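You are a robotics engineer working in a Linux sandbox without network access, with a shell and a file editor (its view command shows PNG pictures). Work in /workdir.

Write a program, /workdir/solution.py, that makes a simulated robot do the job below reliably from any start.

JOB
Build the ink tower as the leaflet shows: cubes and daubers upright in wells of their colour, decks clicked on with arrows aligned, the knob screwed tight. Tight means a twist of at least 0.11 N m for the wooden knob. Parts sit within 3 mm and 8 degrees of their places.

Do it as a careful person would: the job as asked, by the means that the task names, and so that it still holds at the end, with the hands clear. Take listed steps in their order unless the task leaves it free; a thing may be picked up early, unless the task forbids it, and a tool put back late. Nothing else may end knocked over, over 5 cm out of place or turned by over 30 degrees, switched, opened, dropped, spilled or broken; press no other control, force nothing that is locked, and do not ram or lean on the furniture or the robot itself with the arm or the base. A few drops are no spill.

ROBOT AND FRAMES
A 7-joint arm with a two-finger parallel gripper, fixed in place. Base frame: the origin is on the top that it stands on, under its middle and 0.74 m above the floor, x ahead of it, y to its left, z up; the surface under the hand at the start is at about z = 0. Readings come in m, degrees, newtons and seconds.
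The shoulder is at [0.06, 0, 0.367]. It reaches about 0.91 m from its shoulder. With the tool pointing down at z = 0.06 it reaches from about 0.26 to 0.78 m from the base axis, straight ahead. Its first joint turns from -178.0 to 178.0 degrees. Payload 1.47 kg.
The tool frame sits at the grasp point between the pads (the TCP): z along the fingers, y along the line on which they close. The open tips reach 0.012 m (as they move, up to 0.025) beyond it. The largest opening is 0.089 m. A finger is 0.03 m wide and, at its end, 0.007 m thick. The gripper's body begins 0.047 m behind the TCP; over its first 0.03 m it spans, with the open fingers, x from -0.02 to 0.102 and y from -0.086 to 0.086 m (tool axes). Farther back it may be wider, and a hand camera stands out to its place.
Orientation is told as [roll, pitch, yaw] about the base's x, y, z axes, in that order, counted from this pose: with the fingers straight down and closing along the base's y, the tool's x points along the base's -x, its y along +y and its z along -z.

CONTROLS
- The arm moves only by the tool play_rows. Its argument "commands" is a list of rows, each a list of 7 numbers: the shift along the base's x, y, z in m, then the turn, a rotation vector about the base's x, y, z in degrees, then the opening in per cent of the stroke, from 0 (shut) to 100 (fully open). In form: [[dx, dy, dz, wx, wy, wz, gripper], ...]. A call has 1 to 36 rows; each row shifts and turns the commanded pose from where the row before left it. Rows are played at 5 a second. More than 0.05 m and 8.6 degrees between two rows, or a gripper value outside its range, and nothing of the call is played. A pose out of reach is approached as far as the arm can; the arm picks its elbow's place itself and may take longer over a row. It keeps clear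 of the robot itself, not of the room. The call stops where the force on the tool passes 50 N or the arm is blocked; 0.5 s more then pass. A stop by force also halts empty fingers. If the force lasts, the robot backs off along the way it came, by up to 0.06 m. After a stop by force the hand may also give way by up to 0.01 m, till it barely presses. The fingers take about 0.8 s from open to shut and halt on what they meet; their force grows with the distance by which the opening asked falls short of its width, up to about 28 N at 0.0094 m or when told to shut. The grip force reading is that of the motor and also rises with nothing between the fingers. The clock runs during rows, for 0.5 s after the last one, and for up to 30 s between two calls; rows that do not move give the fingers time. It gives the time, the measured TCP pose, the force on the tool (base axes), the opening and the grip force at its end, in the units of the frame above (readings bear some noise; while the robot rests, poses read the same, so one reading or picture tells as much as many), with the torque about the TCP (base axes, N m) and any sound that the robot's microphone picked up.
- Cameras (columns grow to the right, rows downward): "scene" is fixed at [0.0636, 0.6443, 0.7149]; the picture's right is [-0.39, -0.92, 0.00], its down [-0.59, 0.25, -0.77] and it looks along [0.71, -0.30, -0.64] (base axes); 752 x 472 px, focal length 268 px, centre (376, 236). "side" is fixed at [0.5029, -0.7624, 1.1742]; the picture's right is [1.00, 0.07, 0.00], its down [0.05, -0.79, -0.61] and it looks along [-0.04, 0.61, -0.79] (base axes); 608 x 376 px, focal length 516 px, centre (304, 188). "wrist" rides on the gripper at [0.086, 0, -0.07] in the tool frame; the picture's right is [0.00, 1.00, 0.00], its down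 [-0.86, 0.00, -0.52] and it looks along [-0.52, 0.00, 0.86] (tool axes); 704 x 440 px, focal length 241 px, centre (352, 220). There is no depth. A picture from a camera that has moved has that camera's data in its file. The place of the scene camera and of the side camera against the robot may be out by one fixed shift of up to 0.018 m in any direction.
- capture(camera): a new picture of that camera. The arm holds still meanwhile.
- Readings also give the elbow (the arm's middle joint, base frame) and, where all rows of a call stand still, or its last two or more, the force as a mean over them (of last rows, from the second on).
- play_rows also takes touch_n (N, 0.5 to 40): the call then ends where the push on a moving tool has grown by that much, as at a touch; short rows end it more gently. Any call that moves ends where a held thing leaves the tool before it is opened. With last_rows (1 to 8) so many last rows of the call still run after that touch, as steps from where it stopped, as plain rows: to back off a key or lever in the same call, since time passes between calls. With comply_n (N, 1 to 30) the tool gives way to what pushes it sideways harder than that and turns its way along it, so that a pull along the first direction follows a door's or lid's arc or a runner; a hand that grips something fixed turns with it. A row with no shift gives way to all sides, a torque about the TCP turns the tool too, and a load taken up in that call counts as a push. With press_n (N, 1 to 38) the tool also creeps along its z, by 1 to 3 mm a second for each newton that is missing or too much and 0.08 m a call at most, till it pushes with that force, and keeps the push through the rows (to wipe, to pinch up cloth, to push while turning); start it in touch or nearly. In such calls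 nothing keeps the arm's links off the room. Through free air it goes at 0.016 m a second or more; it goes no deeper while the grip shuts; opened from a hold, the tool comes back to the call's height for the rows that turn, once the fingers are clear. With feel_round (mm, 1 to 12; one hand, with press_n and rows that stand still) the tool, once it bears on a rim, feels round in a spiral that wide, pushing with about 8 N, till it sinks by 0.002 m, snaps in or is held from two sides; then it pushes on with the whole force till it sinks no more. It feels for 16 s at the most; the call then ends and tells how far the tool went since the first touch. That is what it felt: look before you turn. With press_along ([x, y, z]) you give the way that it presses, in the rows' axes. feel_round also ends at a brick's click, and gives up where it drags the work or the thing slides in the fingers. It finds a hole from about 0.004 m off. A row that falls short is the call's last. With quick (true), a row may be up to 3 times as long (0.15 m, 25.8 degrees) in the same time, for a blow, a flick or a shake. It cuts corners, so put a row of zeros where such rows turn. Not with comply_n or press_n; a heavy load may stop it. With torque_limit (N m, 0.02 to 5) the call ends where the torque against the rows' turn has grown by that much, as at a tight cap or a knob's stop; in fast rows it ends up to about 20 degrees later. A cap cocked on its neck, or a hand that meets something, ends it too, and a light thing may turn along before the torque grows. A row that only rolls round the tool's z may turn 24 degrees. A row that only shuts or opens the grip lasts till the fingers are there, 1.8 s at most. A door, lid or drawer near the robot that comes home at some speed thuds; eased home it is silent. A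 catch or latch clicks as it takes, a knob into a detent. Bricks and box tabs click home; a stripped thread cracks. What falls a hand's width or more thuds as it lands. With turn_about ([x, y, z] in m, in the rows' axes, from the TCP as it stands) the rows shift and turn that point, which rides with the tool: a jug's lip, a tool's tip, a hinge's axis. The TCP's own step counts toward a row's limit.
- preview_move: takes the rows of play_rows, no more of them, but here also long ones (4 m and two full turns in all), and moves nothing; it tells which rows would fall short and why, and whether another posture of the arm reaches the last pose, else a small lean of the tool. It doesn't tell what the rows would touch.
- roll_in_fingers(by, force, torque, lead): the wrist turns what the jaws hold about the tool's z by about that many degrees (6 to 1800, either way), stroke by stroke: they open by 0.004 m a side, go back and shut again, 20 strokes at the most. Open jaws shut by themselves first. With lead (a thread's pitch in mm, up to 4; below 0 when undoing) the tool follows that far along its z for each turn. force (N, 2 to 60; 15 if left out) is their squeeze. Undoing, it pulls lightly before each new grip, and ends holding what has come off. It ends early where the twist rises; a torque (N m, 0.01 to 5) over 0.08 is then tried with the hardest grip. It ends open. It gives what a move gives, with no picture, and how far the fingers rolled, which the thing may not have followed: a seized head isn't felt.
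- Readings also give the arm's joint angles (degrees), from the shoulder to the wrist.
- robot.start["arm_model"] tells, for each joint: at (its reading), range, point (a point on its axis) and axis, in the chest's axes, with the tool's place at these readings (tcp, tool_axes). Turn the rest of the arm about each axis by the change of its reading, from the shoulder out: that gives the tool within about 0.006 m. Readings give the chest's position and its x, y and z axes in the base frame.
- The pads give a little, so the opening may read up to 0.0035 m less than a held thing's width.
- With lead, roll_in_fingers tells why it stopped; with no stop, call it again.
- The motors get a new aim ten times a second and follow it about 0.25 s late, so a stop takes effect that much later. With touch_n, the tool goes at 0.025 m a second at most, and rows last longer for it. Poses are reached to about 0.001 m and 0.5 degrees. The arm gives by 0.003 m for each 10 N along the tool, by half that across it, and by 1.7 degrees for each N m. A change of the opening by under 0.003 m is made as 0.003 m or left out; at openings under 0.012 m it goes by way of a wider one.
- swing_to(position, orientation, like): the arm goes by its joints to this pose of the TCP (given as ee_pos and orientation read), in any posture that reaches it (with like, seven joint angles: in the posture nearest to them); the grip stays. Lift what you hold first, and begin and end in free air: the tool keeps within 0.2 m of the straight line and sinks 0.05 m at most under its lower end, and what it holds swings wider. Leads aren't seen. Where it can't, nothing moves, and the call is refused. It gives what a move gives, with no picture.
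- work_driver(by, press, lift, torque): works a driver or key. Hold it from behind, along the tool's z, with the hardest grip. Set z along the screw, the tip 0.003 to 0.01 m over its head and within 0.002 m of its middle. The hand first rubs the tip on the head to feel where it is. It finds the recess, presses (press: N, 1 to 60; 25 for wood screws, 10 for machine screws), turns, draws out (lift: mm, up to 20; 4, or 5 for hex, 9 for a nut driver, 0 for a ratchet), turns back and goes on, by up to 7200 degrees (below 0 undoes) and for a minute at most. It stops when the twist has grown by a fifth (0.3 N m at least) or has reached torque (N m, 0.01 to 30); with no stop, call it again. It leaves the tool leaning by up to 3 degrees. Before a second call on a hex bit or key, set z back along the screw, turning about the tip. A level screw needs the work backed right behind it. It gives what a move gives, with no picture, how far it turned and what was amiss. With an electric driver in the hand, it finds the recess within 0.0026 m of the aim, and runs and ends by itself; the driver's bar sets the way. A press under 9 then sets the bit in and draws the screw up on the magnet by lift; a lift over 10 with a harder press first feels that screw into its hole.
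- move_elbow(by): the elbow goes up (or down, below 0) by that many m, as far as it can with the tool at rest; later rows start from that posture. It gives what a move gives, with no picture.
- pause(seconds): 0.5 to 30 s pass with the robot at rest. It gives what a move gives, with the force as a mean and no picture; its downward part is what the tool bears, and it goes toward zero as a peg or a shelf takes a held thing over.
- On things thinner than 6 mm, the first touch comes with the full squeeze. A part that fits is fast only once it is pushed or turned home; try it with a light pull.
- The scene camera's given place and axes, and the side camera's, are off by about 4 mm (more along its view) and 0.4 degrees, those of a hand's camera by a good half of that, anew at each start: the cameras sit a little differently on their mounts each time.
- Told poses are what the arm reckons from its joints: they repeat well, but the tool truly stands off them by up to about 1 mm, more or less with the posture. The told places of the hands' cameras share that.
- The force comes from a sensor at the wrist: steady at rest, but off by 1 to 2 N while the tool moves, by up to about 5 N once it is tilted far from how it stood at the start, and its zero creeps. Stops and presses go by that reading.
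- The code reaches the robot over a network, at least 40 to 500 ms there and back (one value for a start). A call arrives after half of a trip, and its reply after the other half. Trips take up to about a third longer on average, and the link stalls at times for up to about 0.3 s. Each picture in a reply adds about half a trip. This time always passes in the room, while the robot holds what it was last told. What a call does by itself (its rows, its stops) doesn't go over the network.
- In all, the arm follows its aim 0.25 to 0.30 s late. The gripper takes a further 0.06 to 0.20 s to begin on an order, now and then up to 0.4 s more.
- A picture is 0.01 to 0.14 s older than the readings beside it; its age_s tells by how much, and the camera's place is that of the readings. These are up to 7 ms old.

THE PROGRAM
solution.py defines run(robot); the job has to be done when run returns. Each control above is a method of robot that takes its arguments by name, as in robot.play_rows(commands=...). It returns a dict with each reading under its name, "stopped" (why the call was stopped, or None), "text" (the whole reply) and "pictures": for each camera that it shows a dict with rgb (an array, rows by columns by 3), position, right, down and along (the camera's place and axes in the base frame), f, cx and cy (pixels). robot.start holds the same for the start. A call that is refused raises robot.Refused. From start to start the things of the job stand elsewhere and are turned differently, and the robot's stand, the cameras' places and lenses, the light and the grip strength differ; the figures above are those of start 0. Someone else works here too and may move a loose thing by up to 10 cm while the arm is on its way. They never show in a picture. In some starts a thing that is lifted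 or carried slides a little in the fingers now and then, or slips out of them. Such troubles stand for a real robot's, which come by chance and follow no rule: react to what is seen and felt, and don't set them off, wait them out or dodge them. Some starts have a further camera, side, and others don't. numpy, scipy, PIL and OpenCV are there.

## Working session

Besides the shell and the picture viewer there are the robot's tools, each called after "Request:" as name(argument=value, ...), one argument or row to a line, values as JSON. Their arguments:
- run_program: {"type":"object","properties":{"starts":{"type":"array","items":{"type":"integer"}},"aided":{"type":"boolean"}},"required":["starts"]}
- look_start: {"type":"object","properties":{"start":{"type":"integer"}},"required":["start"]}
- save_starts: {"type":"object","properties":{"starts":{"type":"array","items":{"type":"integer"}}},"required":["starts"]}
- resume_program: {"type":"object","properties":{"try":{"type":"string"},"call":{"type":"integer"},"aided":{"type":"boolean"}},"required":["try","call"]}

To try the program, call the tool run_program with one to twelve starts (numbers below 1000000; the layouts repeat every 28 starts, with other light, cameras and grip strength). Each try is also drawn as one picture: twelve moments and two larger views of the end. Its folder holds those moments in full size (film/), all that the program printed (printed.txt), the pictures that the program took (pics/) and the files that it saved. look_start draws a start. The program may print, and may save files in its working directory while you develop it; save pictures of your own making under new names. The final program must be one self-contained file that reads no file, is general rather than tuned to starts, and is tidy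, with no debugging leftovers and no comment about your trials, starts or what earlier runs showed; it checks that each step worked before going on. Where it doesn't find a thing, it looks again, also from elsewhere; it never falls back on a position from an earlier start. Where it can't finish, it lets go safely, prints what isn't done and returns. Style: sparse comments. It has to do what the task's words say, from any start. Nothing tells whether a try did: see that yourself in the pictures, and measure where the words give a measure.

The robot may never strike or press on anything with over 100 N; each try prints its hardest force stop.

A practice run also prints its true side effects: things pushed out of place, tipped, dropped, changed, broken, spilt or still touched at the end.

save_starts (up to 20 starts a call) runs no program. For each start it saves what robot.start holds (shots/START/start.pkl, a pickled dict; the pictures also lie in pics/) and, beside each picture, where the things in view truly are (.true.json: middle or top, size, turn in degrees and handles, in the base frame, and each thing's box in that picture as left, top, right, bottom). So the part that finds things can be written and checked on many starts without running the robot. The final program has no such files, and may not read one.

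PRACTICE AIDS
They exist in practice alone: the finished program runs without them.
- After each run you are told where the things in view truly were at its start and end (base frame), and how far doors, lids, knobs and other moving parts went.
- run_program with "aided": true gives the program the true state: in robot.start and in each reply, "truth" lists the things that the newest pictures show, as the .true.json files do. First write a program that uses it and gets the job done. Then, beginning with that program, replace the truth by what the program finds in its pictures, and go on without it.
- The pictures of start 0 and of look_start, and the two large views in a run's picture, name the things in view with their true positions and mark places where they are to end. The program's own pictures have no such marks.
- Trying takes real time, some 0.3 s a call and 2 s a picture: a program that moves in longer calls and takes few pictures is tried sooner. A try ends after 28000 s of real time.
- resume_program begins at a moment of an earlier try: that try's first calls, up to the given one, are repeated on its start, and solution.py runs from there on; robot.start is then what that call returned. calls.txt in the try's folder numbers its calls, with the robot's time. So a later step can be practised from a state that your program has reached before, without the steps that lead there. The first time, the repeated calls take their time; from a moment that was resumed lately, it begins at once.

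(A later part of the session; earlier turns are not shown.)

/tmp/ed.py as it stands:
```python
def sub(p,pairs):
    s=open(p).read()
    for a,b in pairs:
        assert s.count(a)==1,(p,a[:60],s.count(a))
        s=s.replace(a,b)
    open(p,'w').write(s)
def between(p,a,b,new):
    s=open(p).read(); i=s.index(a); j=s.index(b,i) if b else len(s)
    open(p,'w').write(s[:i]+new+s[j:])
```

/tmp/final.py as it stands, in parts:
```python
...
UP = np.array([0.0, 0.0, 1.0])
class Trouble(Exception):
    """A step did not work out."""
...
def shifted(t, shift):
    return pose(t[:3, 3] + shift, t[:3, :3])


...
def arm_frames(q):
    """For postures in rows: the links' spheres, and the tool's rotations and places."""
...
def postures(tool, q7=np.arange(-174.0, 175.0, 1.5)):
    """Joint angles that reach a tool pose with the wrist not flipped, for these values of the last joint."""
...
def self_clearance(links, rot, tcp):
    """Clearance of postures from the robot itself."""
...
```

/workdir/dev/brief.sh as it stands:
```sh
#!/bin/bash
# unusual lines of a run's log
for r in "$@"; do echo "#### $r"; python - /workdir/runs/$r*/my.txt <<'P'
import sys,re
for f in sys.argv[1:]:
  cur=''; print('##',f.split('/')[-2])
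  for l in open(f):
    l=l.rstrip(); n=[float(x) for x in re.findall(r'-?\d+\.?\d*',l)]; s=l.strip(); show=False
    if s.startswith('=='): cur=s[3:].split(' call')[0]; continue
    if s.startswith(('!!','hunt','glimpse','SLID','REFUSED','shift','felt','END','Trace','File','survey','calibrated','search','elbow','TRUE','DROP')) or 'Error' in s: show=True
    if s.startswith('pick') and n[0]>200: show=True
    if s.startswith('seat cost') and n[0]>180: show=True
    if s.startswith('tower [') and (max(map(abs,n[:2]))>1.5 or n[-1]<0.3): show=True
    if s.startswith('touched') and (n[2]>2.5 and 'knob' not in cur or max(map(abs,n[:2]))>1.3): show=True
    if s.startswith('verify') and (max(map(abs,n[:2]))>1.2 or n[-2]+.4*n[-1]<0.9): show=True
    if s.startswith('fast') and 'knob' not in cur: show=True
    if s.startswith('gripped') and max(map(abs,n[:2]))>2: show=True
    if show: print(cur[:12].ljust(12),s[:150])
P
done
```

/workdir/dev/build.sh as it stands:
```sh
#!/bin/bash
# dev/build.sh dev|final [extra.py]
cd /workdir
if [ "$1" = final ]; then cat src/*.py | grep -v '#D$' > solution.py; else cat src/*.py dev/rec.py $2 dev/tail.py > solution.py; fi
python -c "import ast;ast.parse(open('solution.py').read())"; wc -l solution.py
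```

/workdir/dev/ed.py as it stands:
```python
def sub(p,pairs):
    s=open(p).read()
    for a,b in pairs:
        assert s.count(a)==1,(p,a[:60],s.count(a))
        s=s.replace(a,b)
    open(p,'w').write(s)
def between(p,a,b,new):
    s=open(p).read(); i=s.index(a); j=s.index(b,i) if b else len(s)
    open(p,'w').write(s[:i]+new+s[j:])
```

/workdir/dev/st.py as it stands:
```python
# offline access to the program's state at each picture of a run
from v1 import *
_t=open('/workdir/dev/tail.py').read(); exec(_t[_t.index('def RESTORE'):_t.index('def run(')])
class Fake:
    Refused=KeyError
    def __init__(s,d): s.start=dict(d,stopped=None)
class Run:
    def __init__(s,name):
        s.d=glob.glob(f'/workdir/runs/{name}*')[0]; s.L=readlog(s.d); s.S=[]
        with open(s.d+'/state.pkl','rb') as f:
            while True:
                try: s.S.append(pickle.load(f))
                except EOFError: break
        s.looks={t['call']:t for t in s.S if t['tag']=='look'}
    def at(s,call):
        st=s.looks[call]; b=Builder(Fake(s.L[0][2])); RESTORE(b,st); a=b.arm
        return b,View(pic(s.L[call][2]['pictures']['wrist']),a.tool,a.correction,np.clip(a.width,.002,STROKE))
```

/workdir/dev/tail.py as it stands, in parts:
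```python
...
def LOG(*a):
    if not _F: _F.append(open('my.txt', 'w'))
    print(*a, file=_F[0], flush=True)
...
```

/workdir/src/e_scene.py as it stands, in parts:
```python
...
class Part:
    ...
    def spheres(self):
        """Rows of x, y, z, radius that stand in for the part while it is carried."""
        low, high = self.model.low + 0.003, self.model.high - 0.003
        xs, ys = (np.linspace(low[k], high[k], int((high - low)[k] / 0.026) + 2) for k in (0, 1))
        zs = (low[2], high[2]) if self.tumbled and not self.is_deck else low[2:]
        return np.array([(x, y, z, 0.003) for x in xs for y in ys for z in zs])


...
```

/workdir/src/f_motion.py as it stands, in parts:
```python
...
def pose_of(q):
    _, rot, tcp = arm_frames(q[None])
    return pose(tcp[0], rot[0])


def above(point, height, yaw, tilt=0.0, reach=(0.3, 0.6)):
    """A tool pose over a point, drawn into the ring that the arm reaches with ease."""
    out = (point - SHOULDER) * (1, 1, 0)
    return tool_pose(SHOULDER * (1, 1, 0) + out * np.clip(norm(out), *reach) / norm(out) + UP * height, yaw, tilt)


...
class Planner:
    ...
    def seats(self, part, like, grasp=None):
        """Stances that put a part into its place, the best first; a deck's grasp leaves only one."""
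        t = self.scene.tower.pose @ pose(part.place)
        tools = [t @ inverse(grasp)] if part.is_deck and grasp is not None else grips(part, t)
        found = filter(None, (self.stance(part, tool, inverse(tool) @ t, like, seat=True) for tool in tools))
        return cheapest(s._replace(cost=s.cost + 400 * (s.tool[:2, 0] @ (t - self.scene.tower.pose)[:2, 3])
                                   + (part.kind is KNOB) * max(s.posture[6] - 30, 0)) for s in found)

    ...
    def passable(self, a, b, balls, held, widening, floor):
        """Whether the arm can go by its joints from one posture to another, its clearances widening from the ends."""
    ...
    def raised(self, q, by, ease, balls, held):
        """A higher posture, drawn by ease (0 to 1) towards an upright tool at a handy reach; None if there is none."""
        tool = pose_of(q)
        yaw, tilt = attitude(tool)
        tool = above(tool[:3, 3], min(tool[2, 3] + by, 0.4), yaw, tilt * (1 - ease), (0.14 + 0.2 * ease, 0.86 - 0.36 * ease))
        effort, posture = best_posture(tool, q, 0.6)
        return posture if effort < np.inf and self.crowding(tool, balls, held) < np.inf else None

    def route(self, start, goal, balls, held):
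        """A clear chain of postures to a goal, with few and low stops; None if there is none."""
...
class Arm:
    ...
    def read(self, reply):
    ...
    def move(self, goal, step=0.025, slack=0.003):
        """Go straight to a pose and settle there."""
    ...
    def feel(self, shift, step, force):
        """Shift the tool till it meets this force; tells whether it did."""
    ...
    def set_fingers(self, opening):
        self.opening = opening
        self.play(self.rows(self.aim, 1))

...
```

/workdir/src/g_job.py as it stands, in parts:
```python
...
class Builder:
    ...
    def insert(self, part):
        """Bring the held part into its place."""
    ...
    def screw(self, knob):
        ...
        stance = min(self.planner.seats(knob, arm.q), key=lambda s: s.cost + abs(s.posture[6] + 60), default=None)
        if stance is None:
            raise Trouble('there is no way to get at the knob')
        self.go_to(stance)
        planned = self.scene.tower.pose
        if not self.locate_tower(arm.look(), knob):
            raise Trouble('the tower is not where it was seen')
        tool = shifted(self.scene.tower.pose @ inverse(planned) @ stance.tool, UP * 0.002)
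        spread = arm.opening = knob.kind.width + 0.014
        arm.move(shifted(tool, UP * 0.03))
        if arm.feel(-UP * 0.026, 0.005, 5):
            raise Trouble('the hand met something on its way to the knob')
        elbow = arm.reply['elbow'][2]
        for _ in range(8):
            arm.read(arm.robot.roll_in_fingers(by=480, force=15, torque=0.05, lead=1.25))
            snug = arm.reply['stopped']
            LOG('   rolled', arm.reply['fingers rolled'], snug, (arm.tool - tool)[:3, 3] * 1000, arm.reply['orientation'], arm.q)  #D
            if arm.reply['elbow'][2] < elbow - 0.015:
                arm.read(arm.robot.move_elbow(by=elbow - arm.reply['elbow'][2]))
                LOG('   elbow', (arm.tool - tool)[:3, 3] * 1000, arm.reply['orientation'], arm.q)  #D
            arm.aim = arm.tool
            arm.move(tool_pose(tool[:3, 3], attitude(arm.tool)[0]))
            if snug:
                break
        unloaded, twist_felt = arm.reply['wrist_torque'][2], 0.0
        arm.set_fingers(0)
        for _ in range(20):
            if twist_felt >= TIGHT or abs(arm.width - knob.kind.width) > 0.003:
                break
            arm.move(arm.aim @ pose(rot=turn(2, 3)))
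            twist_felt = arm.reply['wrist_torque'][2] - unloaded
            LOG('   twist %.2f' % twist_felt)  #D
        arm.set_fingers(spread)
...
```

```bash
cd /workdir/dev; cat v1.py | head -20; cat > r2.py <<'E'
from st import *
R=Run('029_start274'); b,v=R.at(412)
a=b.arm; a.read(R.L[436][2]); a.aim=a.tool; P=b.planner; knob=b.scene.loose[0]
print(a.q, a.tool[:3,3], a.held, self_clearance(*arm_frames(a.q[None])))
st=min(P.seats(knob,a.q),key=lambda s:s.cost+abs(s.posture[6]+60)); print(st.posture)
balls=a.spheres()
stops=[P.raised(q,by,ease,balls,None) for by,ease in ((0.05, 0.45), (0.06, 0), (0.1, 0.65), (0.17, 0.9), (0.25, 1)) for q in (a.q,st.posture)]
for s in stops:
    if s is None: print(None); continue
    print(s.round(), pose_of(s)[:3,3].round(3), P.passable(a.q,s,balls,None,0.02,0.06), P.passable(s,st.posture,balls,None,0.02,0.06))
print(P.route(a.q,st.posture,balls,None))
E
python r2.py
```

```text
from dl import *; core(globals())
base=deck_model(['pink','orange','red','purple'],15,51,59)
def toolof(o): return pose(o['ee_pos'],Rotation.from_euler('xyz',o['orientation'],degrees=True).as_matrix()@DOWN)
M={'tower base':base,'cube deck':deck_model(['yellow','green','teal','blue'],5,41,49),'dauber deck':deck_model(['pink','red','green','blue'],5,56,66,True),'wooden knob':knob_model()}
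for i in INKS: M[i+' cube']=cube_model(i)
for i in ('pink','red','green','blue'): M[i+' dauber']=dauber_model(i)
def tp(t): return pose((*t['centre'][:2],0),turn(2,t['yaw']))
if __name__=='__main__':
  ims=[]
  for s in (0,10):
    L=readlog(f'../runs/005_start{s}'); T=truth(s); V=[]; t0=time.time()
    for n,kw,o in L:
        if 'ee_pos' in o: last=o
        if n=='capture': V.append(View(pic(o['pictures']['wrist']),tool=toolof(last)))
    print(time.time()-t0); t0=time.time()
    for sub in (V[5:],V[6:],V[4:],V[5:8]):
        C,t=calibrate(sub,base,tp(T['tower base']))
        print(s,C[:3,3]*1000,Rotation.from_matrix(C[:3,:3]).as_rotvec(degrees=True),t[:3,3]*1000,heading(t[:3,0]),T['tower base']['centre'],time.time()-t0)
    C,t=calibrate(V[5:],base,tp(T['tower base']))
    for v in V: v.camera=v.told@C
[-76.9 -95.4  63.3 139.6  72.7 111.8 174.6] [0.39 0.12 0.26] None [0.07]
[ 20.56 -19.99   0.04 145.74   0.02  54.26 -72.42]
[-82. -94.  56. 134.  67. 117. 173.] [0.39 0.12 0.31] True False
[ 21. -23.   0. 140.   0.  63. -72.] [0.39 0.12 0.33] False True
[-82. -92.  55. 133.  66. 117. 173.] [0.39 0.12 0.32] True False
[ 21. -24.   0. 139.   0.  65. -72.] [0.39 0.12 0.34] False True
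[-84. -88.  50. 128.  61. 119. 173.] [0.39 0.12 0.36] True False
[ 21. -25.   0. 133.   0.  72. -72.] [0.39 0.12 0.38] False True
[-86. -84.  47. 122.  58. 121. 173.] [0.39 0.12 0.4 ] True False
[ 21. -25.   0. 129.   0.  76. -72.] [0.39 0.12 0.4 ] False True
[-86. -84.  47. 122.  58. 121. 173.] [0.39 0.12 0.4 ] True False
[ 21. -25.   0. 129.   0.  76. -72.] [0.39 0.12 0.4 ] False True
None
```

```bash
cd /workdir/dev; cat >> r2.py <<'E'
print('--- halfway')
def route(self,start,goal,balls,held):
    stops=[self.raised(q,by,ease,balls,held) for by,ease in ((0.05, 0.45), (0.06, 0), (0.1, 0.65), (0.17, 0.9), (0.25, 1)) for q in (start,goal)]
    stops+=[self.raised(q,0.4,1,balls,held) for q in np.linspace(start,goal,5)[1:-1]]
    for margins in ((0.1, 0.085), (0.02, 0.085), (0.02, 0.06)):
        chains, unreached = [[start]], [q for q in stops if q is not None]
        for chain in chains:
            if self.passable(chain[-1], goal, balls, held, *margins):
                return chain[1:] + [goal]
            clear = [self.passable(chain[-1], q, balls, held, *margins) for q in unreached]
            chains += [chain + [q] for q, ok in zip(unreached, clear) if ok]
            unreached = [q for q, ok in zip(unreached, clear) if not ok]
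r=route(P,a.q,st.posture,balls,None)
for q in r or []: print(q.round(),pose_of(q)[:3,3].round(2))
rng=np.random.default_rng(1); n=ok0=ok1=0; t0=time.time()
while n<60:
    tool=above(np.r_[rng.uniform(0.1,0.6),rng.uniform(-.5,.5),0],rng.uniform(.26,.3),rng.uniform(0,360))
    Q=postures(tool)
    if not len(Q): continue
    q=Q[rng.integers(len(Q))]
    fr=arm_frames(q[None])
    if self_clearance(*fr)[0]<0.02 or abs(q[2])>100 or fr[0][0,:,2].min()<0.2: continue
    n+=1; ok0+=P.route(q,st.posture,balls,None) is not None; r=route(P,q,st.posture,balls,None); ok1+=r is not None
    if r is None: print('none',q.round())
print(n,ok0,ok1,time.time()-t0)
E
python r2.py | sed -n '/halfway/,$p'
```

```text
--- halfway
none [ -97. -104.   53.  144.   67.  123.   64.]
none [-106. -108.   56.  146.   71.  124.   60.]
none [-105. -101.   53.  143.   65.  121.    6.]
none [ -96.  -75.   62.  150.   58.   90. -117.]
none [-81. -75.  62. 145.  58.  92. -78.]
60 54 55 10.929457664489746
```

```bash
cd /workdir; dev/brief.sh 029 | grep -vE "REFUSED|touched|survey|calibrated|END|clear way" | cut -c1-150; echo; cat runs/029_*/my.txt | grep -E "^ *well" | awk '{print $NF}' | sort -n | head -5; grep -n "well" src/e_scene.py | head
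```

```text
#### 029
## 029_start200
pink cube    shift [ -2.99 -53.08   0.  ]
## 029_start207
pink cube    shift [45.71 12.35  0.  ]
orange cube  SLID
red cube     SLID
yellow cube  SLID
teal cube    !! TROUBLE the teal cube slipped out of the fingers call 203
teal cube    search teal cube ['teal cube']
teal cube    glimpse teal cube [655.08 109.69  12.43] 0.0070 0.96
teal cube    hunt teal cube 4 flat 0.0769 0 free 0.0766 1 False [655.83 109.73  10.47] like 0.96
blue cube    tower [-0.53  0.13 -0.31] z -0.02 yaw 0.09 share 0.28
green dauber verify [-0.21 -1.3  -0.  ] yaw -0.0 score 0.91 share 0.95
## 029_start212
red cube     SLID
green cube   tower [-0.15  0.    0.02] z 0.03 yaw 0.04 share 0.27
dauber deck  !! TROUBLE the dauber deck slipped out of the fingers call 227
dauber deck  search dauber deck ['dauber deck']
dauber deck  glimpse dauber deck [ 204.57 -640.72   41.98] 0.0576 0.87
dauber deck  hunt dauber deck 4 flat 0.2815 0 free 0.2722 2 False [ 206.54 -644.27   33.  ] like 0.86
red dauber   verify [-0.16  1.26 -0.  ] yaw 0.0 score 0.90 share 0.96
## 029_start216
             search dauber deck ['dauber deck']
             glimpse dauber deck [716.32 149.73 -34.31] 0.0000 -0.01
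             search dauber deck ['dauber deck']
             glimpse dauber deck [856.4  328.71  56.22] 0.0000 0.00
             search dauber deck ['dauber deck']
             glimpse dauber deck [863.53 504.07  57.11] 0.0029 0.36
             search dauber deck ['dauber deck']
             glimpse dauber deck [  19.2  -518.54   58.  ] 0.0266 0.28
             search dauber deck ['dauber deck']
             glimpse dauber deck [-189.45 -184.73   51.21] 0.0026 0.06
             search dauber deck ['dauber deck']
             glimpse dauber deck [ 135.21 -635.05   57.81] 0.0213 0.36
             search dauber deck ['dauber deck']
             glimpse dauber deck [565.42 397.37 -39.94] 0.0000 0.00
             search dauber deck ['dauber deck']
             glimpse dauber deck [256.64 438.35  55.76] 0.0041 0.22
             search dauber deck ['dauber deck']
             glimpse dauber deck [856.25 250.01 -42.54] 0.0000 0.06
             search dauber deck []
dauber deck  !! TROUBLE the fingers did not get a proper hold of the dauber deck call 262
dauber deck  search dauber deck ['dauber deck']
dauber deck  glimpse dauber deck [ 353.76 -414.38   40.98] 0.0449 0.93
dauber deck  hunt dauber deck 4 flat 0.2985 0 free 0.2958 0 False [ 352.74 -417.42   33.  ] like 0.93
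red dauber   verify [-1.4   0.68  0.  ] yaw 0.0 score 0.94 share 1.00
## 029_start224
             search tower base ['tower base']
             search tower base ['tower base']
             search tower base ['tower base']
             search tower base ['tower base']
             search tower base []
yellow cube  hunt yellow cube 4 flat 0.0400 0 free 0.0400 2 False [339.11 179.09  10.47] like 0.85
red dauber   verify [-1.21  1.01 -0.  ] yaw 0.0 score 0.92 share 1.00
## 029_start239
             !! TROUBLE the views of the tower base disagree call 17
purple cube  pick purple cube cost 256 [-123.   33.] [ 0.  0. 90.] aside
purple cube  hunt purple cube 4 flat 0.0468 0 free 0.0473 2 False [440.37 400.79  10.47] like 0.93
blue cube    pick blue cube cost 213 [-216.    0.] [ 43.79 -31.89  60.  ]
red dauber   verify [-1.25  0.11  0.  ] yaw 0.0 score 0.93 share 0.96
green dauber verify [-1.28 -0.77 -0.  ] yaw -0.0 score 0.92 share 1.00
## 029_start261
             search tower base ['tower base']
             search tower base []
## 029_start274
knob         elbow [ 0.41 -0.26 -0.3 ] [-0.1, -0.4, -14.2] [-57.4 -42.6  79.5 148.5  53.5  55.4 175.3]
knob         !! TROUBLE the arm fell short of its aim call 434
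## 029_start278
teal cube    hunt teal cube 4 flat 0.0795 0 free 0.0794 2 False [382.56  80.42  10.47] like 0.98
## 029_start71
purple cube  pick purple cube cost 248 [-123.   33.] [ 0.  0. 90.] aside
purple cube  hunt purple cube 4 flat 0.0498 0 free 0.0497 1 False [440.4  400.39  10.47] like 0.95
blue cube    pick blue cube cost 220 [-216.   -0.] [ 43.9  -32.14  60.  ]
red dauber   verify [-1.54  0.68  0.  ] yaw 0.0 score 0.95 share 0.90
blue dauber  SLID
blue dauber  !! TROUBLE the blue dauber does not go into its place call 402
blue dauber  hunt blue dauber 4 flat 0.0268 0 free 0.0267 2 False [335.03 202.68  20.  ] like 0.92
blue dauber  verify [ 0.68 -1.52 -0.  ] yaw 0.0 score 0.97 share 1.00

0.00
0.00
0.00
0.00
0.00
259:    def shows_empty_well(self, part, view):
260:        """Whether a picture is more like a built-in part's bare well than like the part."""
266:        LOG('   well', part.name, '%.2f' % (gain / (size + 1e-9)))  #D
```

```bash
cd /workdir; python - <<'E'
import sys; sys.path.insert(0,'/workdir/dev')
from ed import *
s=open('src/g_job.py').read()
a=s.index("        spread = arm.opening = knob.kind.width + 0.014"); b=s.index("        unloaded, twist_felt")
new='''        spread = arm.opening = knob.kind.width + 0.014
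        arm.move(shifted(tool, UP * 0.03))
        if arm.feel(-UP * 0.028, 0.005, 5):
            raise Trouble('the hand met something on its way to the knob')
        # Single strokes from one start keep the last joint off its stop, where the elbow would swing instead.
        for _ in range(30):
            arm.read(arm.robot.roll_in_fingers(by=120, force=15, torque=0.05, lead=1.25))
            snug, arm.aim = 'twist' in (arm.reply['stopped'] or ''), arm.tool
            LOG('   rolled', arm.reply['fingers rolled'], arm.reply['strokes'], arm.reply['stopped'], (arm.tool - tool)[:3, 3] * 1000, arm.width, arm.q, arm.reply['time'])  #D
            arm.set_fingers(spread)
            arm.move(tool)
            if snug:
                break
'''
open('src/g_job.py','w').write(s[:a]+new+s[b:])
E
sed -n '/def screw/,/def shows_in_place/p' src/g_job.py
dev/build.sh dev
```

```text
    def screw(self, knob):
        """Run the started knob down its thread and tighten it."""
        arm = self.arm
        stance = min(self.planner.seats(knob, arm.q), key=lambda s: s.cost + abs(s.posture[6] + 60), default=None)
        if stance is None:
            raise Trouble('there is no way to get at the knob')
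        self.go_to(stance)
        planned = self.scene.tower.pose
        if not self.locate_tower(arm.look(), knob):
            raise Trouble('the tower is not where it was seen')
        tool = shifted(self.scene.tower.pose @ inverse(planned) @ stance.tool, UP * 0.002)
        spread = arm.opening = knob.kind.width + 0.014
        arm.move(shifted(tool, UP * 0.03))
        if arm.feel(-UP * 0.028, 0.005, 5):
            raise Trouble('the hand met something on its way to the knob')
        # Single strokes from one start keep the last joint off its stop, where the elbow would swing instead.
        for _ in range(30):
            arm.read(arm.robot.roll_in_fingers(by=120, force=15, torque=0.05, lead=1.25))
            snug, arm.aim = 'twist' in (arm.reply['stopped'] or ''), arm.tool
            LOG('   rolled', arm.reply['fingers rolled'], arm.reply['strokes'], arm.reply['stopped'], (arm.tool - tool)[:3, 3] * 1000, arm.width, arm.q, arm.reply['time'])  #D
            arm.set_fingers(spread)
            arm.move(tool)
            if snug:
                break
        unloaded, twist_felt = arm.reply['wrist_torque'][2], 0.0
        arm.set_fingers(0)
        for _ in range(20):
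            if twist_felt >= TIGHT or abs(arm.width - knob.kind.width) > 0.003:
                break
            arm.move(arm.aim @ pose(rot=turn(2, 3)))
            twist_felt = arm.reply['wrist_torque'][2] - unloaded
            LOG('   twist %.2f' % twist_felt)  #D
        arm.set_fingers(spread)
        arm.move(shifted(arm.aim, UP * 0.085))
        if twist_felt < TIGHT:
            raise Trouble('the knob is not tight yet')

    def shows_in_place(self, part):
2192 solution.py
```

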